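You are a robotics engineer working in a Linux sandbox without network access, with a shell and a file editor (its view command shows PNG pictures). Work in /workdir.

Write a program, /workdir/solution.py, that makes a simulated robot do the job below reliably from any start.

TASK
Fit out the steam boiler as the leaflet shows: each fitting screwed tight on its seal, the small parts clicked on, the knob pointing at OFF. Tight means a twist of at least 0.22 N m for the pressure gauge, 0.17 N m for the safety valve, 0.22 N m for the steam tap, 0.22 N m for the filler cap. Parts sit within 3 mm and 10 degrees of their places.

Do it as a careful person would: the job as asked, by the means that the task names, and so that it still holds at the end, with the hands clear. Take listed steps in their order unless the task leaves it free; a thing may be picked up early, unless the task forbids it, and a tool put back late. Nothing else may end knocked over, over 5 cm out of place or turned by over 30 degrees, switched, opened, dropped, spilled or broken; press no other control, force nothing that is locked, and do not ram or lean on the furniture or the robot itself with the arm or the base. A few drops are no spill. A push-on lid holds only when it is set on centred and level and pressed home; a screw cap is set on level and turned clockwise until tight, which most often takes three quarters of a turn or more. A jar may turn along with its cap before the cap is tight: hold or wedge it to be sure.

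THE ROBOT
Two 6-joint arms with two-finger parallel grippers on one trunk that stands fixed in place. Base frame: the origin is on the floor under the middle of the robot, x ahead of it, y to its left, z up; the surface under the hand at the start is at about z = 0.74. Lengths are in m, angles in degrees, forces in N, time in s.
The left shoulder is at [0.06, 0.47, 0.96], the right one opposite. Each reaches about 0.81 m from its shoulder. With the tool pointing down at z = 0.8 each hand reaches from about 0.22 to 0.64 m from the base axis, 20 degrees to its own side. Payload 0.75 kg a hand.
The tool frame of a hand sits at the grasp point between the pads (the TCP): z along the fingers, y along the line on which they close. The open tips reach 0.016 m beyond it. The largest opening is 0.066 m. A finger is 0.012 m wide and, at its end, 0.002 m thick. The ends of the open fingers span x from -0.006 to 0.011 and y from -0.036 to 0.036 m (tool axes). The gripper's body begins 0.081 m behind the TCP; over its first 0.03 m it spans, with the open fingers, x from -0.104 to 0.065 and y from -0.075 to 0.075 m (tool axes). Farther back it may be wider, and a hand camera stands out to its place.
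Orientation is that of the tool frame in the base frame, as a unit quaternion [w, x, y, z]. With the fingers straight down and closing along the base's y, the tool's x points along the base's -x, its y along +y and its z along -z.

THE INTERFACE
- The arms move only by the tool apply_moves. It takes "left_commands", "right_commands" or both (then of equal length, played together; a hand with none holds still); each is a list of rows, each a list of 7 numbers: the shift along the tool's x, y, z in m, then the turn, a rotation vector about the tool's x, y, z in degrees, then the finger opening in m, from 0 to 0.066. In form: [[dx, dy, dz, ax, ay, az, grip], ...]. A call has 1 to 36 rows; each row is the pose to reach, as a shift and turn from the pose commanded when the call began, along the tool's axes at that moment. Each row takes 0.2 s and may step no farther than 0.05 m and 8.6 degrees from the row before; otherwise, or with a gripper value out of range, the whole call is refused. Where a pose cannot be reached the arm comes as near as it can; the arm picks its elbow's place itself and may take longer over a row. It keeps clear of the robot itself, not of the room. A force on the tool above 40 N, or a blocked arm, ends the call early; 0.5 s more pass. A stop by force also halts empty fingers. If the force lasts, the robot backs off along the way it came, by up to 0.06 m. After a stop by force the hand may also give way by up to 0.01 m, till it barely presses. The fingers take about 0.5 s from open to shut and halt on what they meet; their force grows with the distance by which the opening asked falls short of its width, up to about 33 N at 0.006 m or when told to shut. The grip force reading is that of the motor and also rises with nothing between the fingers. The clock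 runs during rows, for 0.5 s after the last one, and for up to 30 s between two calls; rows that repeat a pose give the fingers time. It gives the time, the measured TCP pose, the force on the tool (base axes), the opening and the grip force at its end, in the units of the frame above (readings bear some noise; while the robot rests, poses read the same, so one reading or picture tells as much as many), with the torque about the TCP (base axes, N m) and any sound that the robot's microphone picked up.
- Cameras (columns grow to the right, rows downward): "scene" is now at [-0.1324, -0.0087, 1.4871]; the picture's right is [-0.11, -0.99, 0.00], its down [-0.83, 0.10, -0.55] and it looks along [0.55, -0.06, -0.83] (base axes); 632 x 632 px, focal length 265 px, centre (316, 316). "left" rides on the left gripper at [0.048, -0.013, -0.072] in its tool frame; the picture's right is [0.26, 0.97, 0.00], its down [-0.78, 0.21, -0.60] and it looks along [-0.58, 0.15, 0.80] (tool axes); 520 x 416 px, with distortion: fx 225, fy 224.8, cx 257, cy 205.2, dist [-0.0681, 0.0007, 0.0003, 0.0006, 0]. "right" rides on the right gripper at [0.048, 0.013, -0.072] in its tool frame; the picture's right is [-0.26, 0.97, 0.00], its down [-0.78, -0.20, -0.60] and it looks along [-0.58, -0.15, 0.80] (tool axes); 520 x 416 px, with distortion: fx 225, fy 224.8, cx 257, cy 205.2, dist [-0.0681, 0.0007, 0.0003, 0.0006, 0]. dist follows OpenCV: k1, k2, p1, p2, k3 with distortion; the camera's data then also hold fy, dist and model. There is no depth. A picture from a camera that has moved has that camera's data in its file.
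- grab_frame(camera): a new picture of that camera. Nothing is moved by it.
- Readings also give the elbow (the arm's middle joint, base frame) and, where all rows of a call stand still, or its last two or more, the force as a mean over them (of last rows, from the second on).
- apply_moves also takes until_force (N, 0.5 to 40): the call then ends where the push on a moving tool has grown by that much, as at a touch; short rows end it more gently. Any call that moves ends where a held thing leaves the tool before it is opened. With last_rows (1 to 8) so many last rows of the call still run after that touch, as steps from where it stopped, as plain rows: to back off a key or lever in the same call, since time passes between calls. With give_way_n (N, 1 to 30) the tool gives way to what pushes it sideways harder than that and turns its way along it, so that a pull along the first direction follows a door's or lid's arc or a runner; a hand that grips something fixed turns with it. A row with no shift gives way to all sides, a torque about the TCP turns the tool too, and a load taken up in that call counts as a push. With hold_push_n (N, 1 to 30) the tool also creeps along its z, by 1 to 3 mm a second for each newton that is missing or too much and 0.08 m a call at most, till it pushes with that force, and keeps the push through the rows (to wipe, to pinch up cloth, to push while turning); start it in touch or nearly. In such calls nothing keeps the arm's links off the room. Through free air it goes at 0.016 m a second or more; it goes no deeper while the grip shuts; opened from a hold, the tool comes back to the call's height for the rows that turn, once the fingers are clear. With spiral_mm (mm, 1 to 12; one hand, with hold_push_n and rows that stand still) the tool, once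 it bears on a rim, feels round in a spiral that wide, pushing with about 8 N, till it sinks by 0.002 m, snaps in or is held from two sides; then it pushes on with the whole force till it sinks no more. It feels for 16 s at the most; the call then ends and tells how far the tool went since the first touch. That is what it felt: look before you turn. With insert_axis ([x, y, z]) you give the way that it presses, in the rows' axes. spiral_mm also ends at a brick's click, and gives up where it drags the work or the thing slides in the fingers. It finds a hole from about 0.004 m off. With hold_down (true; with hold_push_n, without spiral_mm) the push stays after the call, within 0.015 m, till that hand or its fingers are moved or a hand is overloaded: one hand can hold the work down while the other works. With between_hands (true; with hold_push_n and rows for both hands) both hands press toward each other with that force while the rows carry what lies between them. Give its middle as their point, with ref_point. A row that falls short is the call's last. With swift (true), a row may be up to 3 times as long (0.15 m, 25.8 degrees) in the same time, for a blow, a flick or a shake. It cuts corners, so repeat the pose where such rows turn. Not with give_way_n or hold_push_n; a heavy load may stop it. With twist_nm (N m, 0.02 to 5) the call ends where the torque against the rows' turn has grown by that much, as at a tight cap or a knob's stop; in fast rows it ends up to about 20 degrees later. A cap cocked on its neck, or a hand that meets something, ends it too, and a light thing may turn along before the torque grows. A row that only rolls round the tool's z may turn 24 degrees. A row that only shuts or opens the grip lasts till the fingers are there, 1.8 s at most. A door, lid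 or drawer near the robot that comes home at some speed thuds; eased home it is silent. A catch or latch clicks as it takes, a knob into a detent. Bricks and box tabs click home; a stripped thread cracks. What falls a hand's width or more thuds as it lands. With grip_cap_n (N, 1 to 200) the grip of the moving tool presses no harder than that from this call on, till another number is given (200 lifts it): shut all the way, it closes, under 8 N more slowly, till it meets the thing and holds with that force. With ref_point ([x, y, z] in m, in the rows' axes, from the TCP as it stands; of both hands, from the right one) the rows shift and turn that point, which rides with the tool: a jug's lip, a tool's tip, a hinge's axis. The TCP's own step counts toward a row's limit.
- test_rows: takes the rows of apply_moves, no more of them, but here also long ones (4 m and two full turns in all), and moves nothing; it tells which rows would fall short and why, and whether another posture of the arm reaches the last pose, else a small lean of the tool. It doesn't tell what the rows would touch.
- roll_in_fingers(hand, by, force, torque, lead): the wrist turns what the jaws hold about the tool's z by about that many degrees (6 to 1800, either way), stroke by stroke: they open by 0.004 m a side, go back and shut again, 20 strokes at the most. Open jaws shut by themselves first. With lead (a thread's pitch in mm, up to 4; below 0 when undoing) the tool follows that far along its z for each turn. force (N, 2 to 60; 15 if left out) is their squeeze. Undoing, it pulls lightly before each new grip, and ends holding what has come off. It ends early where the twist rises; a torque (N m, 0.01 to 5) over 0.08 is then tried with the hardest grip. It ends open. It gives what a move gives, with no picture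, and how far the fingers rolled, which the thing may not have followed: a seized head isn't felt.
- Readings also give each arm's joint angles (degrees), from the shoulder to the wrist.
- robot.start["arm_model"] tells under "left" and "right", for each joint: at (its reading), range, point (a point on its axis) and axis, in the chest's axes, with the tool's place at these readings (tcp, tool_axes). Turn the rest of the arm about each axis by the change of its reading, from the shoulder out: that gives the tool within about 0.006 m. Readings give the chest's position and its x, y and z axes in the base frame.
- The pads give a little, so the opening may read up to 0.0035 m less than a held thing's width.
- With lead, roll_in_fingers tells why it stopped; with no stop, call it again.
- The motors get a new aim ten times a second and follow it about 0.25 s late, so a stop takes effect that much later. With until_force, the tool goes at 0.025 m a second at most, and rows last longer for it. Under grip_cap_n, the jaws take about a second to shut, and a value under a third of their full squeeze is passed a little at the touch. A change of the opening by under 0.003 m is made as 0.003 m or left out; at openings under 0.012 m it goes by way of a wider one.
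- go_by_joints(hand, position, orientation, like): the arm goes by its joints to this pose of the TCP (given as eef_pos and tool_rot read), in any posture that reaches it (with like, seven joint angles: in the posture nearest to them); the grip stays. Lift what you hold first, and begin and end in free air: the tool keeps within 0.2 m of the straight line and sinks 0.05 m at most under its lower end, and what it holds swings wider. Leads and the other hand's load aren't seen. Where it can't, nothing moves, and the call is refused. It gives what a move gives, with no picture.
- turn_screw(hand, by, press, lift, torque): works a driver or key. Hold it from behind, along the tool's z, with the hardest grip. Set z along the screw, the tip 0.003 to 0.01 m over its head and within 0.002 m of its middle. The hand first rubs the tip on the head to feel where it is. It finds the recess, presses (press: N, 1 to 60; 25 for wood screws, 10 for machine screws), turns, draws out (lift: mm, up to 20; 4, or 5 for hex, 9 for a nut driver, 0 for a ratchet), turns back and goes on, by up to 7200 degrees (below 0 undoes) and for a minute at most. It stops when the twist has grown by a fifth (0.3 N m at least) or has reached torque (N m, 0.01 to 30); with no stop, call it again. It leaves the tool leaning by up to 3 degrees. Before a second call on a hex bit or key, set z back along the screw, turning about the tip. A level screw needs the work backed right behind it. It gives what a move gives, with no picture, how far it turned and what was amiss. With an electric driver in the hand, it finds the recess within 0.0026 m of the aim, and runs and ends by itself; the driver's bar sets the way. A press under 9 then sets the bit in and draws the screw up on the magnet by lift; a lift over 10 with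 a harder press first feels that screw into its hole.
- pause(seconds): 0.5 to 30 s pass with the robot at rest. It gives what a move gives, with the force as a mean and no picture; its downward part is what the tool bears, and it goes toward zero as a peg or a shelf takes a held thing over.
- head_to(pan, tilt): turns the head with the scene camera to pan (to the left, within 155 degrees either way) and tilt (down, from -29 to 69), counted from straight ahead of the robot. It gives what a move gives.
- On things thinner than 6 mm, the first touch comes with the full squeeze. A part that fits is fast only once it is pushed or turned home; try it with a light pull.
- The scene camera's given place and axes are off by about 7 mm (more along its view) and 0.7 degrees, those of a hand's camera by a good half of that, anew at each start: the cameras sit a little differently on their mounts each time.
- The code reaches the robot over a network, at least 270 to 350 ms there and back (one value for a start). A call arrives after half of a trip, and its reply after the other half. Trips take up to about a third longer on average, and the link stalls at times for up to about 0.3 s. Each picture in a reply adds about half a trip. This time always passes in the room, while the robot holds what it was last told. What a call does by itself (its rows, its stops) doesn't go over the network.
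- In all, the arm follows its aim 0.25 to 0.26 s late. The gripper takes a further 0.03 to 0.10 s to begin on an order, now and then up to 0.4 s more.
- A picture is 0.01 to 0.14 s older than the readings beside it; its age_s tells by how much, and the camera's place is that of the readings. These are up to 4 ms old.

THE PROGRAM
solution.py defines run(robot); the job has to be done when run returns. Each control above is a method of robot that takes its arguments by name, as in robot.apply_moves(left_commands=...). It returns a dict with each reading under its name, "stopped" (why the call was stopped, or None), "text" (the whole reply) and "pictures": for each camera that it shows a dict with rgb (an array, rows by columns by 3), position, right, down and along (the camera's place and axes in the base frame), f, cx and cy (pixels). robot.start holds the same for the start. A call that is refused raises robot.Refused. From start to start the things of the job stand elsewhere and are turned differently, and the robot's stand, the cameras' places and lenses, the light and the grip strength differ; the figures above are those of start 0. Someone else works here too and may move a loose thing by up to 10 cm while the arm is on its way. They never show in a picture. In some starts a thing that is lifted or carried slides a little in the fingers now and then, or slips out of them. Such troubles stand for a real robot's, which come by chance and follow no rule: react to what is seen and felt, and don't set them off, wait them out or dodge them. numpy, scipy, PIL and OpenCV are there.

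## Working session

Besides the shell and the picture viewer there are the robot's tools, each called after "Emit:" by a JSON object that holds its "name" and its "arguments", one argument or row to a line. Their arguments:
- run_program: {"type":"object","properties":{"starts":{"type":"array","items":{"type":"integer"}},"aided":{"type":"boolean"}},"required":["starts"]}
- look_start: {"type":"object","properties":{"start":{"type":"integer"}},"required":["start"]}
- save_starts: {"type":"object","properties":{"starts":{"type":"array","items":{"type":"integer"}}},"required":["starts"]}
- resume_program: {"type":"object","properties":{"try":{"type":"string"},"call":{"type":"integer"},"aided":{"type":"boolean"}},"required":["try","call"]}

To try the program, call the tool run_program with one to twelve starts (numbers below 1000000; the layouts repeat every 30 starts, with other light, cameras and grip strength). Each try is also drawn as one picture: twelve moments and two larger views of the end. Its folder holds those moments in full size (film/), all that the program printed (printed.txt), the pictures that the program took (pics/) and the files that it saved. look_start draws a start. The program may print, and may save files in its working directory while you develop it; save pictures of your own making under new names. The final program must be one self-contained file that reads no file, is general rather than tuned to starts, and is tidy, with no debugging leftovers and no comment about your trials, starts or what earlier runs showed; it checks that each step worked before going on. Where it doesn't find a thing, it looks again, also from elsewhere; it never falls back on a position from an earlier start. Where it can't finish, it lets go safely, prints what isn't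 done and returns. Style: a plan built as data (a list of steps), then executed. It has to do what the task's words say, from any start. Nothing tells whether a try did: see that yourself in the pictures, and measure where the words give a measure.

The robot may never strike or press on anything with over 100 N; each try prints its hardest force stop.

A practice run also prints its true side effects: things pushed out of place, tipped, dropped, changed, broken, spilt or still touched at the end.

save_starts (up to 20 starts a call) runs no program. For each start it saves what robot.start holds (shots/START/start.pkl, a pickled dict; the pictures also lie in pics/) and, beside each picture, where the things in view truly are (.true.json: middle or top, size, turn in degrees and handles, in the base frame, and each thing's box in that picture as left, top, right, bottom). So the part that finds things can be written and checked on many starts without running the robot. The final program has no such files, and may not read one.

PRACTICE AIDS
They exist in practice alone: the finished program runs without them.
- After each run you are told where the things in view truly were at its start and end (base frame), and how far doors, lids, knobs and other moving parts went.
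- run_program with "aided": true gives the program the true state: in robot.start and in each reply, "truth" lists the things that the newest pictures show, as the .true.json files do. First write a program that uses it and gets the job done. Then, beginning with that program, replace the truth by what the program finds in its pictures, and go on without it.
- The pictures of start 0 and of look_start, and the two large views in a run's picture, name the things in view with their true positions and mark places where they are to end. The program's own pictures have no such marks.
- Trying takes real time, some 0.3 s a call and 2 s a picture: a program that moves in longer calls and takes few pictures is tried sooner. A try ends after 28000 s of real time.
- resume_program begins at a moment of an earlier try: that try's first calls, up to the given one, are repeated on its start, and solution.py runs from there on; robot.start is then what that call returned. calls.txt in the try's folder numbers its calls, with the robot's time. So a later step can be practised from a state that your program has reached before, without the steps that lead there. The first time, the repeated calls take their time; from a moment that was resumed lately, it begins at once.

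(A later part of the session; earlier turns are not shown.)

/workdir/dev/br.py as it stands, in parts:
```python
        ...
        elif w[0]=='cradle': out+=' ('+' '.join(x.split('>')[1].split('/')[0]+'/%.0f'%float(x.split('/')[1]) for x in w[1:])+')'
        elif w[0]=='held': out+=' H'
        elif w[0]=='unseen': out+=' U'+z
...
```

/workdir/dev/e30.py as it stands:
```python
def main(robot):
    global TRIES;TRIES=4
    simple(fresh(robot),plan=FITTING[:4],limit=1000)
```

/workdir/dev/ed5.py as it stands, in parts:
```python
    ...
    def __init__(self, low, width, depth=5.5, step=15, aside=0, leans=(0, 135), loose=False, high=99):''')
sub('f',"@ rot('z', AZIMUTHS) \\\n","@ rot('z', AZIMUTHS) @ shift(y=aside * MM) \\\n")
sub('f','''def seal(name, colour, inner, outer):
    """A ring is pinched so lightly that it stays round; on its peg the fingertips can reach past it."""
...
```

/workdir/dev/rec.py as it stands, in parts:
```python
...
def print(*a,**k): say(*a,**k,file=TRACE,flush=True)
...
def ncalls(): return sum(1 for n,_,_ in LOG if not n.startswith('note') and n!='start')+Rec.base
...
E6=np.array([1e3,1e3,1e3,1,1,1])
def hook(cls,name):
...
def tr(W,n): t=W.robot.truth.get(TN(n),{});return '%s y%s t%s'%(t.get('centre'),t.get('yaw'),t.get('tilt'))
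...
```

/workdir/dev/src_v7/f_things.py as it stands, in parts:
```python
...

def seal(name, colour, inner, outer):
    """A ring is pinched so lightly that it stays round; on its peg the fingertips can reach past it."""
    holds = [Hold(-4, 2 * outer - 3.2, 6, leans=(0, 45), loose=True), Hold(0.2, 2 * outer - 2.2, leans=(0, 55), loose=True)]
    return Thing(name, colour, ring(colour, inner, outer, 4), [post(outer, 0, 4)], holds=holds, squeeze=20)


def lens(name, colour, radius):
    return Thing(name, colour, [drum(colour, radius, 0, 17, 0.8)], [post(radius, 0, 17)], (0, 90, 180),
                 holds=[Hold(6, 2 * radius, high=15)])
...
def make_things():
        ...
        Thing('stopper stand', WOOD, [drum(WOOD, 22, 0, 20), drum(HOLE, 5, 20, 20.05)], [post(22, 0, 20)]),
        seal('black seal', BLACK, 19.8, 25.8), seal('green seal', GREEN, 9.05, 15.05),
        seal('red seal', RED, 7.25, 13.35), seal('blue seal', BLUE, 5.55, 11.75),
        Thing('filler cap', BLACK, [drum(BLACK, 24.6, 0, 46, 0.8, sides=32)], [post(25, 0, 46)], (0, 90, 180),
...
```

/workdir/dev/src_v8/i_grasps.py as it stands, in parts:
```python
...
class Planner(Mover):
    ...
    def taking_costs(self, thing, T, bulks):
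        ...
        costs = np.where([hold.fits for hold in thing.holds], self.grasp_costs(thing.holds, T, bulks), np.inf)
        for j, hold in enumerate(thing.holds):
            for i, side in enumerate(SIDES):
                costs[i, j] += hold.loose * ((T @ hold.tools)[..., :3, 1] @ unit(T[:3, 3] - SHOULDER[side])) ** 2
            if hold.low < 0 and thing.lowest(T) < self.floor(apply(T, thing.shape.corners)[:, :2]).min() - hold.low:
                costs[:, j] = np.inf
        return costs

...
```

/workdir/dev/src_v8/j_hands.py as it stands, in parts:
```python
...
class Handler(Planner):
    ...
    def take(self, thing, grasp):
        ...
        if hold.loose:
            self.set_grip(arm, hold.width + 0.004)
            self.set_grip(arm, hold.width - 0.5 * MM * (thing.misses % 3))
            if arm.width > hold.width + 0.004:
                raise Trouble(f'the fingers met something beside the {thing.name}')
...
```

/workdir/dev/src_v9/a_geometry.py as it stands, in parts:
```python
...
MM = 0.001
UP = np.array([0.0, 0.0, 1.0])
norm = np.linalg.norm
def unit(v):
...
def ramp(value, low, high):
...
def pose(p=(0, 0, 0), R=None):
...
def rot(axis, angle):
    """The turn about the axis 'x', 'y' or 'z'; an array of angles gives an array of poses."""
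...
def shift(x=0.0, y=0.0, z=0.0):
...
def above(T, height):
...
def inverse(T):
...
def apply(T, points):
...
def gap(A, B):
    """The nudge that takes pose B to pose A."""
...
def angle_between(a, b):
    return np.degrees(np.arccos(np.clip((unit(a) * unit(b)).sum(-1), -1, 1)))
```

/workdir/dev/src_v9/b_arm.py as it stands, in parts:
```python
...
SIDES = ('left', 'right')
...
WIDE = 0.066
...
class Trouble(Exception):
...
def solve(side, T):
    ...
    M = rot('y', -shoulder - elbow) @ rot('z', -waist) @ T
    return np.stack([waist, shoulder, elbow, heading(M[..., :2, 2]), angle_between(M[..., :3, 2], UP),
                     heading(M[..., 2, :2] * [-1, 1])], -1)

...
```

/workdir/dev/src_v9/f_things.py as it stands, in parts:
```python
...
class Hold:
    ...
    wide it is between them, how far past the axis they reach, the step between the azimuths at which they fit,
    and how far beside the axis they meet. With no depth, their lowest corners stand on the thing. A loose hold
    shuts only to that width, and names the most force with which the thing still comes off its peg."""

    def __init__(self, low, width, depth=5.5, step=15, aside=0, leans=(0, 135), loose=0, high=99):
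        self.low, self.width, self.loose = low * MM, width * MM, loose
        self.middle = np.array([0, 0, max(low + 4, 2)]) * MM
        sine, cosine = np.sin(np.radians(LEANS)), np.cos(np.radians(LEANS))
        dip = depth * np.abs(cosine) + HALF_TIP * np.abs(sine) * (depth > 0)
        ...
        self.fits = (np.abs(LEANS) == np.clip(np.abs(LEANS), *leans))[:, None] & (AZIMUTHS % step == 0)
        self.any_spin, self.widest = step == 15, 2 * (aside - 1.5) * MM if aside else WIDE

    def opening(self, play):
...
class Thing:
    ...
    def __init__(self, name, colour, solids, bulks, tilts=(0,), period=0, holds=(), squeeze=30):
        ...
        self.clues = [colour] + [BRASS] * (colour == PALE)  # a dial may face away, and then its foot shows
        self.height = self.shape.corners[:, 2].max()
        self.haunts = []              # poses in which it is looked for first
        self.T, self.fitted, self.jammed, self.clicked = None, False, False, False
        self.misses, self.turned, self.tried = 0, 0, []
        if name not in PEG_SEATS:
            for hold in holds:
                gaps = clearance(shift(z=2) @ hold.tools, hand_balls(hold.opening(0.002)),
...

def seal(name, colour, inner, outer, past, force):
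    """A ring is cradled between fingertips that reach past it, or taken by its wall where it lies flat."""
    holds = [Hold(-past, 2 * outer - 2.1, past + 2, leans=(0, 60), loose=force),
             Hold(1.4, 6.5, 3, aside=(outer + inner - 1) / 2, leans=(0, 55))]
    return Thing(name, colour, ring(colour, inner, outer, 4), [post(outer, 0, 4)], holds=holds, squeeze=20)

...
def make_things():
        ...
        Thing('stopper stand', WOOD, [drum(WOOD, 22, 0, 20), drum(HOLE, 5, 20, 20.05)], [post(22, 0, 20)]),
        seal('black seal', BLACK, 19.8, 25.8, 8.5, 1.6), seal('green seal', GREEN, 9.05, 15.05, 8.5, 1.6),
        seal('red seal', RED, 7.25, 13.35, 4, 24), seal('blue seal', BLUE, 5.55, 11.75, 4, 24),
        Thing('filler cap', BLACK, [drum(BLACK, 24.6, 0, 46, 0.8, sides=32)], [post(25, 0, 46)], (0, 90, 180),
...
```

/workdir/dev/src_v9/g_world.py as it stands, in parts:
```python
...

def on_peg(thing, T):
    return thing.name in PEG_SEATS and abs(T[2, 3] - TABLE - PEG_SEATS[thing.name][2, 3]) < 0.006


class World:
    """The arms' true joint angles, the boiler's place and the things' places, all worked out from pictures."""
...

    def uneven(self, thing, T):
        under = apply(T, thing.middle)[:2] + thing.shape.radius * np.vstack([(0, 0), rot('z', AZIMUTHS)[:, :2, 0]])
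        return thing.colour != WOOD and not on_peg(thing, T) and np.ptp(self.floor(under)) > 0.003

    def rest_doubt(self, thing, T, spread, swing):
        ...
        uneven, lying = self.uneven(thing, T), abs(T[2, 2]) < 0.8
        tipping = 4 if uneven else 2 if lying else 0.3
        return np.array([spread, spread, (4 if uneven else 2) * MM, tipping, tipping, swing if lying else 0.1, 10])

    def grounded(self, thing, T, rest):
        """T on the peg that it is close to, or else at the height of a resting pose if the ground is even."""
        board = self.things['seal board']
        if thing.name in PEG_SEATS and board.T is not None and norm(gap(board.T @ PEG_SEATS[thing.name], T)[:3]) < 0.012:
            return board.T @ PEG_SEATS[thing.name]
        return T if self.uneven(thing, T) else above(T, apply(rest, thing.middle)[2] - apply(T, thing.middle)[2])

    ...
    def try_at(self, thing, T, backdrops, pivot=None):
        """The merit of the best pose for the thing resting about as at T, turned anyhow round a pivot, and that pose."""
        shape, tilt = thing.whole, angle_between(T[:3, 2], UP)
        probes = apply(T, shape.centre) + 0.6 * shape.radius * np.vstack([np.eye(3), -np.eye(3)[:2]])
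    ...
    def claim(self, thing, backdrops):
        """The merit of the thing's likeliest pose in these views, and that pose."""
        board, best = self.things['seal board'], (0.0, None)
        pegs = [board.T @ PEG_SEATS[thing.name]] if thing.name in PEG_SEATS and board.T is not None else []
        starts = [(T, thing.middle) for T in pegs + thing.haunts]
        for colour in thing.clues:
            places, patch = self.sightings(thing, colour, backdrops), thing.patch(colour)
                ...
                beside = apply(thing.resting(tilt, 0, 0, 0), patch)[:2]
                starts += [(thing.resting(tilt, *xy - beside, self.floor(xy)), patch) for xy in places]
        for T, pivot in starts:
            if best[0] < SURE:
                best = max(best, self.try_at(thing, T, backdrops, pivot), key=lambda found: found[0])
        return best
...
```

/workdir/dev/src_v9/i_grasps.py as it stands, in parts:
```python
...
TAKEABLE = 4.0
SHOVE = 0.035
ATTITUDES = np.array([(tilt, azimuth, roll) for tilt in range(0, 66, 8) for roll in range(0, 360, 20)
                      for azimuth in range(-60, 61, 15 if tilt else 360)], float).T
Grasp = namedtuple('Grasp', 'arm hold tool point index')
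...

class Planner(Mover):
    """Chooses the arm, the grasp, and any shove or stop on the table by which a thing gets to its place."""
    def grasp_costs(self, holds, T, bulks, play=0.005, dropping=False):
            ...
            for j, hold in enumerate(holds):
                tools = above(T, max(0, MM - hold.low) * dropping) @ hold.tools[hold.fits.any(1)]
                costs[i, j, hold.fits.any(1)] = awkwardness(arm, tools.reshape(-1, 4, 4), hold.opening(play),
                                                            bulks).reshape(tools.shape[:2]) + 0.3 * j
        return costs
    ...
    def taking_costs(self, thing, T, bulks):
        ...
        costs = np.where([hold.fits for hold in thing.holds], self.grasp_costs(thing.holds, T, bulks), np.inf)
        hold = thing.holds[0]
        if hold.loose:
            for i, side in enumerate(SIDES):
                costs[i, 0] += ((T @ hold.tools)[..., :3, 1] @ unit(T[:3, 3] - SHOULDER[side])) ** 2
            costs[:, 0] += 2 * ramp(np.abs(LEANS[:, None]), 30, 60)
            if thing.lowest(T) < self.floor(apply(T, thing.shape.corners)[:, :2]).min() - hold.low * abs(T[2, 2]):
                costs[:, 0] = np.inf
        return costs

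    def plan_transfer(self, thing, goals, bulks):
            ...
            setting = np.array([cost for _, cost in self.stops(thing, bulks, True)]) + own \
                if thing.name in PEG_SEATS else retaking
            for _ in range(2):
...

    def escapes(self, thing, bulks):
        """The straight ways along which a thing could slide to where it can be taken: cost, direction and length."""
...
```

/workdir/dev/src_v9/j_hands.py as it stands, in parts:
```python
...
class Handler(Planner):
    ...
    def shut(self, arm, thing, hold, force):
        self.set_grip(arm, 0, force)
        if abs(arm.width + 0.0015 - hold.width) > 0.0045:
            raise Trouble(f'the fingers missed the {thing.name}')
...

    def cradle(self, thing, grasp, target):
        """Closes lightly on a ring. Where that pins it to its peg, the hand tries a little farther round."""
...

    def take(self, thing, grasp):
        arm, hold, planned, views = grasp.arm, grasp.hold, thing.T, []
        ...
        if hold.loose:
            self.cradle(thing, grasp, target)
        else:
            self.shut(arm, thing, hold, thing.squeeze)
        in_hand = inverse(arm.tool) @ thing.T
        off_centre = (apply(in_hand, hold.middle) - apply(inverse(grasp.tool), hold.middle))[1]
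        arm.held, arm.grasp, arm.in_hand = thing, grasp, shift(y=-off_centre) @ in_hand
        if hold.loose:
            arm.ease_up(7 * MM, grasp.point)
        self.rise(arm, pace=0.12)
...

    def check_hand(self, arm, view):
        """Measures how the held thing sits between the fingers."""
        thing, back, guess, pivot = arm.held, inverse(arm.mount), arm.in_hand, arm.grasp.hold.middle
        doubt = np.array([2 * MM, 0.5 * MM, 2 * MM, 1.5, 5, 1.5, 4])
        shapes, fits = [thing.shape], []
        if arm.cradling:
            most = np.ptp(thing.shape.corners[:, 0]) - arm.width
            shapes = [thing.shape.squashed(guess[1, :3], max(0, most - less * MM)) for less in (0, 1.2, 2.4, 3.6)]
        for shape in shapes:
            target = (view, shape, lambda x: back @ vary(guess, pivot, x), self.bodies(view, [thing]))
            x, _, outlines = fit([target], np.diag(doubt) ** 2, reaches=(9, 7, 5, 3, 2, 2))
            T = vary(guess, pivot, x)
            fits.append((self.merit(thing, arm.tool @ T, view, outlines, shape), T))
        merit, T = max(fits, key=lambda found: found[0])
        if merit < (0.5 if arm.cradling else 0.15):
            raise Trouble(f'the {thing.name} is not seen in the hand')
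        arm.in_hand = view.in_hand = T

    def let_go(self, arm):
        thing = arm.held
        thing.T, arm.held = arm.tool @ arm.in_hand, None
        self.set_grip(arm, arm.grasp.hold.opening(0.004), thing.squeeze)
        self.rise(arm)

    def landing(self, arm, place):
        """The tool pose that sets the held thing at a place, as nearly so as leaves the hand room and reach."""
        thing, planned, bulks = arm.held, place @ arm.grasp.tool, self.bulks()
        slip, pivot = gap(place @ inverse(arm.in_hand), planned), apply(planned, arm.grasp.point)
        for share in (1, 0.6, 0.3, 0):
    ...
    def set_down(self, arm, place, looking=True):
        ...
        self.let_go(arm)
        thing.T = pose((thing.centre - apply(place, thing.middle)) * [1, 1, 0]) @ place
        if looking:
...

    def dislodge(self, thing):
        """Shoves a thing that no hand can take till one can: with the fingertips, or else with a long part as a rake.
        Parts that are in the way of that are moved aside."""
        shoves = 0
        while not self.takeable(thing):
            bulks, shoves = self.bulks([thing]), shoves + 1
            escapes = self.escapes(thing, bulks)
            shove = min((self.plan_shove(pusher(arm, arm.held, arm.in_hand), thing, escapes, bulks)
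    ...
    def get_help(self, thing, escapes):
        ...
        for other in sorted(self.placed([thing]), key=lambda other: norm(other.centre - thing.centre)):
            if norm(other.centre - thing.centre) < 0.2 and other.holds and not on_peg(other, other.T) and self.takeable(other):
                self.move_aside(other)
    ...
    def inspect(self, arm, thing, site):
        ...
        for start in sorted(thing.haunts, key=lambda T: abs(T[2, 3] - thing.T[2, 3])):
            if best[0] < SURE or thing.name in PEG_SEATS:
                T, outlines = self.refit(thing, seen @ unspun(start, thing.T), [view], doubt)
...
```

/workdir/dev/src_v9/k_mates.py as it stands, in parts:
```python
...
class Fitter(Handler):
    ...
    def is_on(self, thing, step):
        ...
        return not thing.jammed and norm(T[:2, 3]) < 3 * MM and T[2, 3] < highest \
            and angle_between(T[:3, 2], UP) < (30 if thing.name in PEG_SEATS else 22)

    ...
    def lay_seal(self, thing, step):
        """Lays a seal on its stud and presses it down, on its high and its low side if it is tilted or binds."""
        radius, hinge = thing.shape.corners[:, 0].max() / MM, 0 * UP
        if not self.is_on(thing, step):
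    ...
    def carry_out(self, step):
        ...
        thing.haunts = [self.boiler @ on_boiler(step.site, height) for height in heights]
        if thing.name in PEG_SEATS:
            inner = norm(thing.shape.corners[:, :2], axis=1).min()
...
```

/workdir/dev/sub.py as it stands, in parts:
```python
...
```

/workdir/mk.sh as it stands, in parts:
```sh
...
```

```bash
cd /workdir/dev && cat > ed1.py <<'EOF'
from sub import sub
# ---- holds
sub('f','''    and how far beside the axis they meet. With no depth, their lowest corners stand on the thing. A loose hold
    shuts only to that width, and names the most force with which the thing still comes off its peg."""

    def __init__(self, low, width, depth=5.5, step=15, aside=0, leans=(0, 135), loose=0, high=99):
        self.low, self.width, self.loose = low * MM, width * MM, loose
        self.middle = np.array([0, 0, max(low + 4, 2)]) * MM
''','''    and how far beside the axis they meet. With no depth, their lowest corners stand on the thing. A loose hold
    shuts only to that width. One that is rolled onto a ring's faces sets it down on its far edge, to fall flat."""

    def __init__(self, low, width, depth=5.5, step=15, aside=0, roll=0, leans=(0, 135), loose=False, high=99):
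        self.width, self.loose, self.aside = width * MM, loose, aside
''')
sub('f','''@ shift(y=aside * MM) \\
            @ (rot('y', 180 - LEANS)''','''@ shift(y=aside * MM) \\
            @ (rot('x', -roll) @ rot('y', 180 - LEANS)''')
sub('f','''        self.any_spin, self.widest = step == 15, 2 * (aside - 1.5) * MM if aside else WIDE
''','''        self.any_spin, self.widest = step == 15, 0.012 if roll else 2 * (abs(aside) - 1.5) * MM if aside else WIDE
        edge = shift(y=-aside * MM)
        drop = edge @ rot('x', 50 * np.sign(roll)) @ inverse(edge) if roll else shift(z=max(0, 1 - low) * MM)
        self.drops = rot('z', AZIMUTHS) @ drop @ rot('z', -AZIMUTHS)
''')
sub('f','''def seal(name, colour, inner, outer, past, force):
    """A ring is cradled between fingertips that reach past it, or taken by its wall where it lies flat."""
    holds = [Hold(-past, 2 * outer - 2.1, past + 2, leans=(0, 60), loose=force),
             Hold(1.4, 6.5, 3, aside=(outer + inner - 1) / 2, leans=(0, 55))]
    return''','''def seal(name, colour, inner, outer):
    """A small ring is cradled between the fingertips, a large one taken by its wall; one that leans, by its faces."""
    if inner < 8:
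        holds = [Hold(low, 2 * outer - 2.1, depth, leans=(0, 55), loose=True) for low, depth in ((-4, 6), (0.2, 3))]
    else:
        holds = [Hold(1.4, 6.5, 3, aside=s * (outer - 3.5), leans=(0, 55)) for s in (1, -1)]
    holds += [Hold(-1, 5, 3, aside=s * (outer - 3), roll=s * roll, leans=(0, 0)) for roll in (90, 72) for s in (1, -1)]
    return''')
sub('f','''19.8, 25.8, 8.5, 1.6), seal('green seal', GREEN, 9.05, 15.05, 8.5, 1.6),
        seal('red seal', RED, 7.25, 13.35, 4, 24), seal('blue seal', BLUE, 5.55, 11.75, 4, 24),''','''19.8, 25.8), seal('green seal', GREEN, 9.05, 15.05),
        seal('red seal', RED, 7.25, 13.35), seal('blue seal', BLUE, 5.55, 11.75),''')
sub('f','''        self.height = self.shape.corners[:, 2].max()
''','''        self.radius, _, self.height = self.shape.corners.max(0)
        self.is_ring = name in PEG_SEATS
''')
sub('f','''        if name not in PEG_SEATS:
            for hold''','''        if not self.is_ring:
            for hold''')
# ---- world
sub('g','''def on_peg(thing, T):
    return thing.name in PEG_SEATS and abs(T[2, 3] - TABLE - PEG_SEATS[thing.name][2, 3]) < 0.006


''','')
sub('a','''    return np.degrees(np.arccos(np.clip((unit(a) * unit(b)).sum(-1), -1, 1)))
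''','''    return np.degrees(np.arccos(np.clip((unit(a) * unit(b)).sum(-1), -1, 1)))


def tilt_of(T):
    return angle_between(T[..., :3, 2], UP)
''')
sub('g','''    def uneven(self, thing, T):
        under = apply(T, thing.middle)[:2] + thing.shape.radius * np.vstack([(0, 0), rot('z', AZIMUTHS)[:, :2, 0]])
        return thing.colour != WOOD and not on_peg(thing, T) and np.ptp(self.floor(under)) > 0.003
''','''    def floors(self, thing, xy):
        """The heights of the ground under a thing's middle and all round it."""
        return self.floor(xy + thing.shape.radius * np.vstack([(0, 0), rot('z', AZIMUTHS)[:, :2, 0]]))

    def peg_seats(self, thing):
        board = self.things['seal board']
        return [board.T @ PEG_SEATS[thing.name]] if thing.is_ring and board.T is not None else []

    def on_peg(self, thing, T, tilt=26):
        return tilt_of(T) < tilt and any(norm(gap(seat, T)[:3]) < 0.01 for seat in self.peg_seats(thing))

    def uneven(self, thing, T):
        return thing.colour != WOOD and not self.on_peg(thing, T, 8) \\
            and np.ptp(self.floors(thing, apply(T, thing.middle)[:2])) > 0.003
''')
sub('g','''        tipping = 4 if uneven else 2 if lying else 0.3
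''','''        tipping = 8 if thing.is_ring and (uneven or tilt_of(T) > 8) else 4 if uneven else 2 if lying else 0.3
''')
sub('g','''        board = self.things['seal board']
        if thing.name in PEG_SEATS and board.T is not None and norm(gap(board.T @ PEG_SEATS[thing.name], T)[:3]) < 0.012:
            return board.T @ PEG_SEATS[thing.name]
''','''        if self.on_peg(thing, T, 8):
            return self.peg_seats(thing)[0]
''')
sub('g',"shape, tilt = thing.whole, angle_between(T[:3, 2], UP)","shape, tilt = thing.whole, tilt_of(T)")
sub('g','''        board, best = self.things['seal board'], (0.0, None)
        pegs = [board.T @ PEG_SEATS[thing.name]] if thing.name in PEG_SEATS and board.T is not None else []
        starts = [(T, thing.middle) for T in pegs + thing.haunts]
''','''        pegs, best = self.peg_seats(thing), (0.0, None)
        starts = [(T, thing.middle) for T in pegs + thing.haunts + [above(T, 3 * MM) @ rot('y', 21) for T in pegs]]
''')
sub('g','''patch) for xy in places]
''','''patch) for xy in places]
            starts += [(thing.resting(lean, *xy, self.floors(thing, xy).min()), patch)
                       for xy in places for lean in (28, 55, 85) if thing.is_ring]
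''')
# ---- planner
sub('i','''                tools = above(T, max(0, MM - hold.low) * dropping) @ hold.tools[hold.fits.any(1)]
''','''                tools = (T @ hold.drops if dropping else T) @ hold.tools[hold.fits.any(1)]
''')
sub('i',"bulks).reshape(tools.shape[:2]) + 0.3 * j","bulks).reshape(tools.shape[:2]) + 0.3 * j * (not hold.aside)")
sub('i','''        hold = thing.holds[0]
        if hold.loose:
            for i, side in enumerate(SIDES):
                costs[i, 0] += ((T @ hold.tools)[..., :3, 1] @ unit(T[:3, 3] - SHOULDER[side])) ** 2
            costs[:, 0] += 2 * ramp(np.abs(LEANS[:, None]), 30, 60)
            if thing.lowest(T) < self.floor(apply(T, thing.shape.corners)[:, :2]).min() - hold.low * abs(T[2, 2]):
                costs[:, 0] = np.inf
''','''        for j, hold in enumerate(thing.holds):
            for i, side in enumerate(SIDES * hold.loose):
                costs[i, j] += ((T @ hold.tools)[..., :3, 1] @ unit(T[:3, 3] - SHOULDER[side])) ** 2 \\
                    + 2 * ramp(np.abs(LEANS[:, None]), 30, 60) + 20 * ramp(tilt_of(T), 22, 40)
''')
sub('i',"if thing.name in PEG_SEATS else retaking","if thing.is_ring else retaking")
# ---- hands
sub('j',"        if abs(arm.width + 0.0015 - hold.width) > 0.0045:","        if abs(arm.width + 0.0015 - hold.width) > 0.0045 or arm.width < 0.002:")
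s=open('../src/j_hands.py').read()
a=s.index('    def cradle(');b=s.index('    def take(')
s=s[:a]+s[b:]
a=s.index('    def check_hand(');b=s.index('    def let_go(')
s=s[:a]+'''    def check_hand(self, arm, view):
        """Measures how the held thing sits between the fingers, searching farther where it may have slid or swung."""
        thing, grasp, guess, back = arm.held, arm.grasp, arm.in_hand, inverse(arm.mount)
        pivot, others = apply(grasp.tool, grasp.point), self.bodies(view, [thing])
        doubt = np.diag([2 * MM, 0.5 * MM, 2 * MM, 6 if grasp.hold.aside else 1.5, 5, 1.5, 4]) ** 2
        shapes, backdrop = [thing.shape], Backdrop(view, others)
        if arm.cradling:
            most = 2 * thing.radius - arm.width
            shapes = [thing.shape.squashed(guess[1, :3], max(0, most - less * MM)) for less in (0, 1.2, 2.4, 3.6)]

        def place(x):
            return back @ vary(guess, pivot, x)

        def judged(shape, start, spread):
            x, _, outlines = fit([(view, shape, place, others)], spread, start, (9, 7, 5, 3, 2, 2))
            return self.merit(thing, arm.tool @ vary(guess, pivot, x), view, outlines, shape), tuple(x)

        merit, x = max(judged(shape, None, doubt) for shape in shapes)
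        if merit < (SURE if thing.is_ring else LIKELY):
            start = search(lambda x: backdrop.overlap(thing.shape, place(x)), 4 * doubt)[0]
            wider = max(judged(shape, start, 4 * doubt) for shape in shapes)
            merit, x = wider if wider[0] > merit + 0.08 else (merit, x)
        if merit < (0.5 if arm.cradling else 0.15):
            raise Trouble(f'the {thing.name} is not seen in the hand')
        T = vary(guess, pivot, np.array(x))
        arm.in_hand = view.in_hand = T if thing.period else unspun(T, inverse(grasp.tool))

'''+s[b:]
open('../src/j_hands.py','w').write(s)
sub('j','''            self.cradle(thing, grasp, target)
''','''            self.set_grip(arm, hold.width + 0.004)
            self.set_grip(arm, hold.width)
''')
sub('j','''        in_hand = inverse(arm.tool) @ thing.T
        off_centre = (apply(in_hand, hold.middle) - apply(inverse(grasp.tool), hold.middle))[1]
        arm.held, arm.grasp, arm.in_hand = thing, grasp, shift(y=-off_centre) @ in_hand
        if hold.loose:
''','''        in_hand = inverse(arm.tool) @ (thing.T if thing.period else unspun(thing.T, planned))
        off_centre = apply(in_hand @ grasp.tool, grasp.point)[1]
        arm.held, arm.grasp, arm.in_hand = thing, grasp, shift(y=-off_centre) @ in_hand
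        if thing.is_ring:
''')
sub('j','''        thing = arm.held
        self.go(arm, arm.joints_for(above(self.landing(arm, place), HOVER)))
        if looking:
            self.check_hand(arm, self.look(arm))
        target = self.landing(arm, place)
''','''        thing, drop = arm.held, place @ arm.grasp.hold.drops[arm.grasp.index[3]]
        self.go(arm, arm.joints_for(above(self.landing(arm, drop), HOVER)))
        if looking:
            self.check_hand(arm, self.look(arm))
        target = self.landing(arm, drop)
''')
sub('j',"thing.T = pose((thing.centre - apply(place, thing.middle)) * [1, 1, 0]) @ place","thing.T = pose((thing.centre - apply(drop, thing.middle)) * [1, 1, 0]) @ place")
sub('j','''    def dislodge(self, thing):
        """Shoves a thing that no hand can take till one can: with the fingertips, or else with a long part as a rake.
        Parts that are in the way of that are moved aside."""
        shoves = 0
        while not self.takeable(thing):
            bulks, shoves = self.bulks([thing]), shoves + 1
''','''    def pry(self, ring):
        """Lifts one side of a ring over the top of its peg with one fingertip, and leaves it leaning there."""
        arm, tip, tool, frame = self.plan_pry(ring, self.bulks([ring]))
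        self.hover(arm, frame @ tool, PRYING)
        views = []
        for height in (0.02, 0.012):
            views.append(self.look(arm))
            self.confirm(ring, views)
            frame[:3, 3] = *ring.T[:2, 3], min(ring.T[2, 3], self.peg_seats(ring)[0][2, 3] + MM)
            self.slide(arm, above(frame @ tool, height), 0.1)
        arm.home_in(frame @ tool, tip, 1.5 * MM)
        arm.home_in(frame @ shift(y=-8 * MM) @ tool, tip, 0.7 * MM)
        arm.ease_up(13 * MM, tip)
        edge = apply(frame @ shift(y=-3 * MM) @ leaning(ring), (0, ring.radius, 0))
        self.slide(arm, pose(edge - apply(arm.tool, tip)) @ arm.tool, 0.04)
        self.rise(arm, pace=0.1)
        view, board = self.look(arm), self.things['seal board']
        seated = [other for other in self.placed([ring]) if self.on_peg(other, other.T, 8)]
        ring.T = frame @ leaning(ring)
        with suppress(Trouble):
            self.confirm(board, [view])
        for other in seated:
            other.T = self.peg_seats(other)[0]
        self.find(ring, [ring.centre], [view])

    def dislodge(self, thing):
        """Shoves a thing that no hand can take till one can: with the fingertips, or else with a long part as a rake.
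        Parts that are in the way of that are moved aside. A ring is pried off its peg."""
        shoves = 0
        for _ in range(4):
            if self.on_peg(thing, thing.T) and not self.takeable(thing):
                self.pry(thing)
        while not self.takeable(thing):
            bulks, shoves = self.bulks([thing]), shoves + 1
''')
sub('j',"and other.holds and not on_peg(other, other.T) and self.takeable(other):","and other.holds and not self.on_peg(other, other.T) \\\n                    and self.takeable(other):")
sub('j',"or thing.name in PEG_SEATS:","or thing.is_ring:")
sub('i','''SHOVE = 0.035
''','''SHOVE = 0.035
PRYING = 0.036
''')
sub('i','''class Planner(Mover):''','''def leaning(ring):
    """The pose, from its seat, of a ring that leans on its peg with the far edge on the board."""
    return shift(0, -0.01, 0.002) @ rot('x', np.degrees(np.arcsin(min(0.0125 / ring.radius, 0.92)))) @ pose(-ring.middle)


class Planner(Mover):''')
sub('i','''    def escapes(self, thing, bulks):''','''    def plan_pry(self, ring, bulks):
        """The arm, its fingertip, and the tool pose with that tip beside the ring and below it, in a level frame
        whose y points that way."""
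        frames, options = self.peg_seats(ring)[0] @ rot('z', AZIMUTHS), []
        after = [min(self.taking_costs(ring, frame @ leaning(ring), bulks).min(), 9) for frame in frames]
        for arm in self.arms.values():
            for s in (1, -1):
                tip = TIP + [0, s * PRYING / 2, 0]
                tool = shift(0, ring.radius + 4 * MM, -4 * MM) @ rot('x', 135) @ rot('z', 90 + 90 * s) @ pose(-tip)
                costs = awkwardness(arm, frames @ tool, PRYING, bulks) + after + 5 * frames[:, :3, 1] @ ring.T[:3, 2]
                options.append((costs.min(), arm, tip, tool, frames[costs.argmin()]))
        cost, *best = min(options, key=lambda option: option[0])
        if np.isinf(cost):
            raise Trouble(f'no hand can get under the {ring.name}')
        return best

    def escapes(self, thing, bulks):''')
sub('k',"angle_between(T[:3, 2], UP) < (30 if thing.name in PEG_SEATS else 22)","tilt_of(T) < 24")
sub('k','''        return not thing.jammed and norm(T[:2, 3]) < 3 * MM and T[2, 3] < highest \\
            and tilt_of''','''        return not thing.jammed and norm(T[:2, 3]) < 3 * MM and T[2, 3] < highest and tilt_of''')
sub('k',"thing.shape.corners[:, 0].max() / MM, 0 * UP","thing.radius / MM, 0 * UP")
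sub('k',"        if thing.name in PEG_SEATS:","        if thing.is_ring:")
sub('b',"angle_between(M[..., :3, 2], UP)","tilt_of(M)")
s=open('hlp.py').read()
s=s[:s.index("GR=[]")]+'''@hook(Handler,'pry')
def _(old,W,th):
    print(' pry %s c%d'%(th.name,ncalls()),tr(W,th.name),tr(W,'seal board'))
    try: old(W,th)
    finally: print('  pried c%d'%ncalls(),None if th.T is None else ((th.centre*1e3).round(),round(tilt_of(th.T))),tr(W,th.name),tr(W,'seal board'))
'''
open('hlp.py','w').write(s)
sub('br.py',"        elif w[0]=='held'","        elif w[0]=='pry': out+=' '+w[3]\n        elif w[0]=='pried': out+=' pry'+z\n        elif w[0]=='held'")
EOF
python3 ed1.py && cd .. && grep -n "hold.middle\|hold.low\|\.middle" dev/rec.py src/*.py | grep -i "hold"; python3 - <<'EOF'
import numpy as np
exec(open('/workdir/src/a_geometry.py').read())
for s in (1,-1):
    R=rot('x',135)@rot('z',90+90*s)
    print(R[:3,:3].round(2), (R[:3,1]*s).round(2))
print((rot('x',-45)@rot('y',180))[:3,:3].round(2))
EOF
```

```text
dev/rec.py:66:    print('  held c%d w%.1f g%.0f'%(ncalls(),g.arm.width*1e3,g.arm.reply[g.arm.side+'_grasp_force']),MERIT,(gap(g.arm.in_hand@pose(g.hold.middle),inverse(g.tool)@pose(g.hold.middle))*E6).round(1))
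[[-1.   -0.    0.  ]
 [-0.    0.71 -0.71]
 [ 0.   -0.71 -0.71]] [-0.    0.71 -0.71]
[[ 1.    0.    0.  ]
 [ 0.   -0.71 -0.71]
 [ 0.    0.71 -0.71]] [-0.    0.71 -0.71]
[[-1.    0.    0.  ]
 [-0.    0.71 -0.71]
 [-0.   -0.71 -0.71]]
```

```bash
cd /workdir/dev && python3 - <<'EOF'
from sub import sub
sub('rec.py',"(gap(g.arm.in_hand@pose(g.hold.middle),inverse(g.tool)@pose(g.hold.middle))*E6).round(1))","(gap(g.arm.in_hand@g.tool@pose(g.point),pose(g.point))*E6).round(1),tr(W,th.name))")
EOF
cd .. && rm -rf runs/07[3-7]_*/pics && ./mk.sh e30.py
```

```text
(no output)
```

Emit:
{"name": "run_program", "arguments": {
  "starts": [60,61,62,64,69,79],
  "aided": true
}}

```text
start 60: the program ran to its end; ended at 1075 s after 642 calls; force stops 0; side effects: none; picture: runs/079_start60/film.png
truly, at the start (base frame, m): blue seal middle [0.454, 0.379, 0.764], turned -118.0 degrees; red seal middle [0.421, 0.317, 0.764], turned -118.0 degrees; green seal middle [0.52, 0.344, 0.764], turned -118.0 degrees; black seal middle [0.488, 0.282, 0.764], turned -118.0 degrees; strainer middle [0.291, 0.23, 0.759], turned 105.0 degrees; pressure gauge middle [0.568, -0.437, 0.762], turned 49.0 degrees; safety valve middle [0.642, -0.298, 0.753], turned 118.0 degrees; steam tap middle [0.306, -0.402, 0.751], turned 27.0 degrees; filler cap middle [0.57, -0.311, 0.773], turned 96.0 degrees; red handwheel middle [0.374, -0.261, 0.748], turned -95.0 degrees; green lamp lens middle [0.317, -0.007, 0.748], turned -40.0 degrees; heat knob middle [0.69, -0.182, 0.75], turned -176.0 degrees; blue outlet stopper middle [0.388, -0.466, 0.75], turned -123.0 degrees; stopper stand middle [0.305, -0.205, 0.75], turned -90.0 degrees; seal board middle [0.473, 0.329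, 0.754], turned -118.0 degrees; fitting board middle [0.5, -0.305, 0.75], turned -90.0 degrees
truly, at the end (base frame, m): blue seal middle [0.494, 0.105, 0.847], turned 90.0 degrees; red seal middle [0.494, 0.005, 0.847], turned 57.0 degrees; green seal middle [0.495, -0.094, 0.847], turned -82.0 degrees; black seal middle [0.403, 0.104, 0.847], turned -126.0 degrees; strainer middle [0.291, 0.23, 0.759], turned 105.0 degrees; pressure gauge middle [0.568, -0.437, 0.762], turned 49.0 degrees; safety valve middle [0.642, -0.298, 0.753], turned 118.0 degrees; steam tap middle [0.306, -0.402, 0.751], turned 27.0 degrees; filler cap middle [0.57, -0.311, 0.773], turned 96.0 degrees; red handwheel middle [0.374, -0.261, 0.748], turned -95.0 degrees; red lamp lens middle [0.598, 0.043, 0.748], turned 179.0 degrees; green lamp lens middle [0.317, -0.007, 0.748], turned -40.0 degrees; heat knob middle [0.69, -0.182, 0.75], turned -176.0 degrees; blue outlet stopper middle [0.388, -0.466, 0.75], turned -123.0 degrees; stopper stand middle [0.305, -0.205, 0.75], turned -90.0 degrees; seal board middle [0.482, 0.319, 0.754], turned -118.0 degrees
END t1075 cpu 119 c642 black seal +1; green seal +3; red seal +2

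start 61: the program ran to its end; ended at 850 s after 483 calls; force stops 0; side effects: none; picture: runs/079_start61/film.png
truly, at the start (base frame, m): black seal middle [0.584, 0.378, 0.764], turned -89.0 degrees; strainer middle [0.413, 0.493, 0.759], turned 38.0 degrees; pressure gauge middle [0.33, -0.059, 0.762], turned 100.0 degrees; safety valve middle [0.553, -0.322, 0.762], turned -156.0 degrees; filler cap middle [0.459, -0.173, 0.763], turned 165.0 degrees; red handwheel middle [0.369, 0.024, 0.748], turned -173.0 degrees; red lamp lens middle [0.399, 0.274, 0.748], turned -76.0 degrees; green lamp lens middle [0.341, 0.134, 0.748], turned -123.0 degrees; heat knob middle [0.592, -0.402, 0.75], turned -164.0 degrees; blue outlet stopper middle [0.361, -0.346, 0.75], turned -136.0 degrees; stopper stand middle [0.355, -0.155, 0.75], turned -90.0 degrees
truly, at the end (base frame, m): blue seal middle [0.545, 0.155, 0.847], turned -80.0 degrees; red seal middle [0.545, 0.055, 0.847], turned 22.0 degrees; green seal middle [0.582, 0.451, 0.764], turned -91.0 degrees; black seal middle [0.452, 0.155, 0.847], turned 175.0 degrees; strainer middle [0.345, 0.458, 0.759], turned 41.0 degrees; pressure gauge middle [0.33, -0.059, 0.762], turned 100.0 degrees; safety valve middle [0.553, -0.322, 0.762], turned -156.0 degrees; steam tap middle [0.631, -0.042, 0.751], turned 135.0 degrees; filler cap middle [0.459, -0.173, 0.763], turned 165.0 degrees; red handwheel middle [0.369, 0.024, 0.748], turned -173.0 degrees; red lamp lens middle [0.399, 0.274, 0.748], turned -76.0 degrees; green lamp lens middle [0.341, 0.134, 0.748], turned -123.0 degrees; heat knob middle [0.592, -0.402, 0.75], turned -164.0 degrees; blue outlet stopper middle [0.361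, -0.346, 0.75], turned -136.0 degrees; stopper stand middle [0.355, -0.155, 0.75], turned -90.0 degrees; seal board middle [0.548, 0.415, 0.754], turned -87.0 degrees
END t850 cpu 98 c483 green seal FAILED

start 62: the program ran to its end; ended at 1170 s after 662 calls; force stops 0; side effects: none; picture: runs/079_start62/film.png
truly, at the start (base frame, m): red seal middle [0.566, 0.25, 0.764], turned -68.0 degrees; black seal middle [0.636, 0.278, 0.764], turned -68.0 degrees; strainer middle [0.333, 0.272, 0.759], turned -127.0 degrees; pressure gauge middle [0.337, -0.143, 0.762], turned 113.0 degrees; safety valve middle [0.58, -0.449, 0.763], turned -31.0 degrees; steam tap middle [0.666, -0.078, 0.751], turned -86.0 degrees; filler cap middle [0.606, -0.383, 0.773], turned -116.0 degrees; red handwheel middle [0.528, -0.553, 0.748], turned -112.0 degrees; red lamp lens middle [0.327, 0.062, 0.748], turned -59.0 degrees; green lamp lens middle [0.562, 0.145, 0.748], turned 55.0 degrees; heat knob middle [0.336, -0.434, 0.75], turned 135.0 degrees; blue outlet stopper middle [0.421, -0.275, 0.75], turned 83.0 degrees; stopper stand middle [0.355, -0.255, 0.75], turned -90.0 degrees; fitting board middle [0.577, -0.393, 0.75], turned -90.0 degrees; seal board middle [0.59, 0.298, 0.754], turned -68.0 degrees
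truly, at the end (base frame, m): blue seal middle [0.573, 0.298, 0.764], turned -80.0 degrees; green seal middle [0.655, 0.309, 0.763], turned -75.0 degrees; black seal middle [0.452, 0.056, 0.847], turned -60.0 degrees; strainer middle [0.333, 0.272, 0.759], turned -127.0 degrees; pressure gauge middle [0.337, -0.143, 0.762], turned 113.0 degrees; safety valve middle [0.58, -0.449, 0.763], turned -31.0 degrees; steam tap middle [0.666, -0.078, 0.751], turned -86.0 degrees; filler cap middle [0.606, -0.383, 0.773], turned -116.0 degrees; red handwheel middle [0.528, -0.553, 0.748], turned -112.0 degrees; red lamp lens middle [0.327, 0.062, 0.748], turned -59.0 degrees; green lamp lens middle [0.337, -0.003, 0.748], turned 86.0 degrees; heat knob middle [0.336, -0.434, 0.75], turned 135.0 degrees; blue outlet stopper middle [0.421, -0.275, 0.75], turned 83.0 degrees; stopper stand middle [0.355, -0.255, 0.75], turned -90.0 degrees; fitting board middle [0.577, -0.393, 0.75], turned -90.0 degrees
END t1170 cpu 111 c662 green seal FAILED

start 64: the program ran to its end; ended at 705 s after 430 calls; force stops 0; side effects: none; picture: runs/079_start64/film.png
truly, at the start (base frame, m): blue seal middle [0.508, 0.372, 0.764], turned -58.0 degrees; red seal middle [0.545, 0.313, 0.764], turned -58.0 degrees; green seal middle [0.571, 0.413, 0.764], turned -58.0 degrees; black seal middle [0.609, 0.353, 0.764], turned -58.0 degrees; strainer middle [0.352, 0.346, 0.759], turned 160.0 degrees; safety valve middle [0.307, -0.347, 0.753], turned 113.0 degrees; steam tap middle [0.301, -0.278, 0.751], turned -166.0 degrees; filler cap middle [0.648, -0.114, 0.763], turned 159.0 degrees; red handwheel middle [0.414, -0.27, 0.748], turned 94.0 degrees; green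 lamp lens middle [0.324, 0.14, 0.748], turned -124.0 degrees; heat knob middle [0.337, -0.037, 0.75], turned -26.0 degrees; blue outlet stopper middle [0.516, -0.12, 0.75], turned -1.0 degrees; stopper stand middle [0.355, -0.155, 0.75], turned -90.0 degrees; seal board middle [0.56, 0.364, 0.754], turned -58.0 degrees
truly, at the end (base frame, m): blue seal middle [0.546, 0.155, 0.847], turned 75.0 degrees; red seal middle [0.546, 0.055, 0.847], turned -60.0 degrees; black seal middle [0.453, 0.155, 0.847], turned -174.0 degrees; strainer middle [0.352, 0.346, 0.759], turned 160.0 degrees; pressure gauge middle [0.621, 0.038, 0.762], turned 136.0 degrees; safety valve middle [0.307, -0.347, 0.753], turned 113.0 degrees; steam tap middle [0.301, -0.278, 0.751], turned -166.0 degrees; filler cap middle [0.648, -0.114, 0.763], turned 159.0 degrees; red handwheel middle [0.414, -0.27, 0.748], turned 94.0 degrees; red lamp lens middle [0.642, 0.129, 0.748], turned 6.0 degrees; green lamp lens middle [0.324, 0.14, 0.748], turned -124.0 degrees; heat knob middle [0.337, -0.037, 0.75], turned -26.0 degrees; blue outlet stopper middle [0.516, -0.12, 0.75], turned -1.0 degrees; stopper stand middle [0.355, -0.155, 0.75], turned -90.0 degrees; seal board middle [0.561, 0.36, 0.754], turned -59.0 degrees; fitting board middle [0.55, -0.255, 0.75], turned -90.0 degrees
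END t705 cpu 100 c430 green seal FAILED

start 69: the program ran to its end; ended at 1050 s after 564 calls; force stops 2, the hardest at 40 N; side effects: none; picture: runs/079_start69/film.png
truly, at the start (base frame, m): red seal middle [0.525, 0.375, 0.764], turned -107.0 degrees; black seal middle [0.597, 0.353, 0.764], turned -107.0 degrees; strainer middle [0.372, 0.312, 0.759], turned 167.0 degrees; pressure gauge middle [0.661, -0.211, 0.762], turned -45.0 degrees; safety valve middle [0.371, -0.292, 0.753], turned 14.0 degrees; steam tap middle [0.643, -0.147, 0.751], turned -45.0 degrees; filler cap middle [0.45, -0.418, 0.763], turned -107.0 degrees; red handwheel middle [0.421, -0.223, 0.748], turned 87.0 degrees; red lamp lens middle [0.307, 0.256, 0.748], turned 25.0 degrees; green lamp lens middle [0.352, 0.105, 0.748], turned -60.0 degrees; heat knob middle [0.636, -0.382, 0.75], turned -34.0 degrees; blue outlet stopper middle [0.379, -0.095, 0.75], turned -140.0 degrees; stopper stand middle [0.355, -0.155, 0.75], turned -90.0 degrees; seal board middle [0.574, 0.397, 0.754], turned -107.0 degrees; fitting board middle [0.55, -0.255, 0.75], turned -90.0 degrees
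truly, at the end (base frame, m): blue seal middle [0.338, 0.0, 0.742], turned 144.0 degrees; red seal middle [0.545, 0.055, 0.847], turned 7.0 degrees; black seal middle [0.452, 0.156, 0.847], turned 150.0 degrees; strainer middle [0.372, 0.312, 0.759], turned 167.0 degrees; pressure gauge middle [0.661, -0.211, 0.762], turned -45.0 degrees; safety valve middle [0.371, -0.292, 0.753], turned 14.0 degrees; steam tap middle [0.643, -0.147, 0.751], turned -45.0 degrees; filler cap middle [0.45, -0.418, 0.763], turned -107.0 degrees; red handwheel middle [0.421, -0.223, 0.748], turned 87.0 degrees; red lamp lens middle [0.307, 0.256, 0.748], turned 25.0 degrees; green lamp lens middle [0.352, 0.105, 0.748], turned -60.0 degrees; heat knob middle [0.636, -0.382, 0.75], turned -34.0 degrees; blue outlet stopper middle [0.379, -0.095, 0.75], turned -140.0 degrees; stopper stand middle [0.355, -0.155, 0.75], turned -90.0 degrees; seal board middle [0.582, 0.376, 0.754], turned -109.0 degrees; fitting board middle [0.55, -0.255, 0.75], turned -90.0 degrees
END t1050 cpu 147 c564 green seal FAILED; blue seal FAILED

start 79: the program ran to its end; ended at 930 s after 499 calls; force stops 0; side effects: none; picture: runs/079_start79/film.png
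truly, at the start (base frame, m): blue seal middle [0.46, 0.4, 0.764], turned -90.0 degrees; red seal middle [0.46, 0.33, 0.764], turned -90.0 degrees; green seal middle [0.535, 0.4, 0.764], turned -90.0 degrees; black seal middle [0.535, 0.33, 0.764], turned -90.0 degrees; strainer middle [0.348, 0.356, 0.759], turned -2.0 degrees; pressure gauge middle [0.291, 0.05, 0.762], turned -156.0 degrees; safety valve middle [0.629, -0.188, 0.753], turned -87.0 degrees; steam tap middle [0.411, -0.326, 0.754], turned -17.0 degrees; filler cap middle [0.4, -0.199, 0.768], turned -25.0 degrees; red handwheel middle [0.304, -0.227, 0.748], turned -54.0 degrees; red lamp lens middle [0.455, 0.521, 0.748], turned 139.0 degrees; heat knob middle [0.27, -0.366, 0.75], turned 110.0 degrees; blue outlet stopper middle [0.295, 0.17, 0.75], turned -167.0 degrees; stopper stand middle [0.305, -0.155, 0.75], turned -90.0 degrees; seal board middle [0.5, 0.365, 0.754], turned -90.0 degrees; fitting board middle [0.506, -0.269, 0.75], turned -85.0 degrees
truly, at the end (base frame, m): blue seal middle [0.495, 0.155, 0.847], turned 111.0 degrees; red seal middle [0.479, 0.324, 0.764], turned -92.0 degrees; green seal middle [0.557, 0.392, 0.764], turned -81.0 degrees; black seal middle [0.402, 0.155, 0.847], turned -89.0 degrees; strainer middle [0.348, 0.356, 0.759], turned -2.0 degrees; pressure gauge middle [0.291, 0.05, 0.762], turned -156.0 degrees; safety valve middle [0.629, -0.188, 0.753], turned -87.0 degrees; steam tap middle [0.411, -0.326, 0.754], turned -17.0 degrees; filler cap middle [0.4, -0.199, 0.768], turned -25.0 degrees; red handwheel middle [0.304, -0.227, 0.748], turned -54.0 degrees; red lamp lens middle [0.455, 0.521, 0.748], turned 139.0 degrees; green lamp lens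 middle [0.583, 0.207, 0.748], turned -82.0 degrees; heat knob middle [0.27, -0.366, 0.75], turned 110.0 degrees; blue outlet stopper middle [0.295, 0.17, 0.75], turned -167.0 degrees; seal board middle [0.521, 0.357, 0.754], turned -92.0 degrees; fitting board middle [0.506, -0.269, 0.75], turned -85.0 degrees
END t930 cpu 129 c499 green seal FAILED; red seal FAILED; blue seal +1
```

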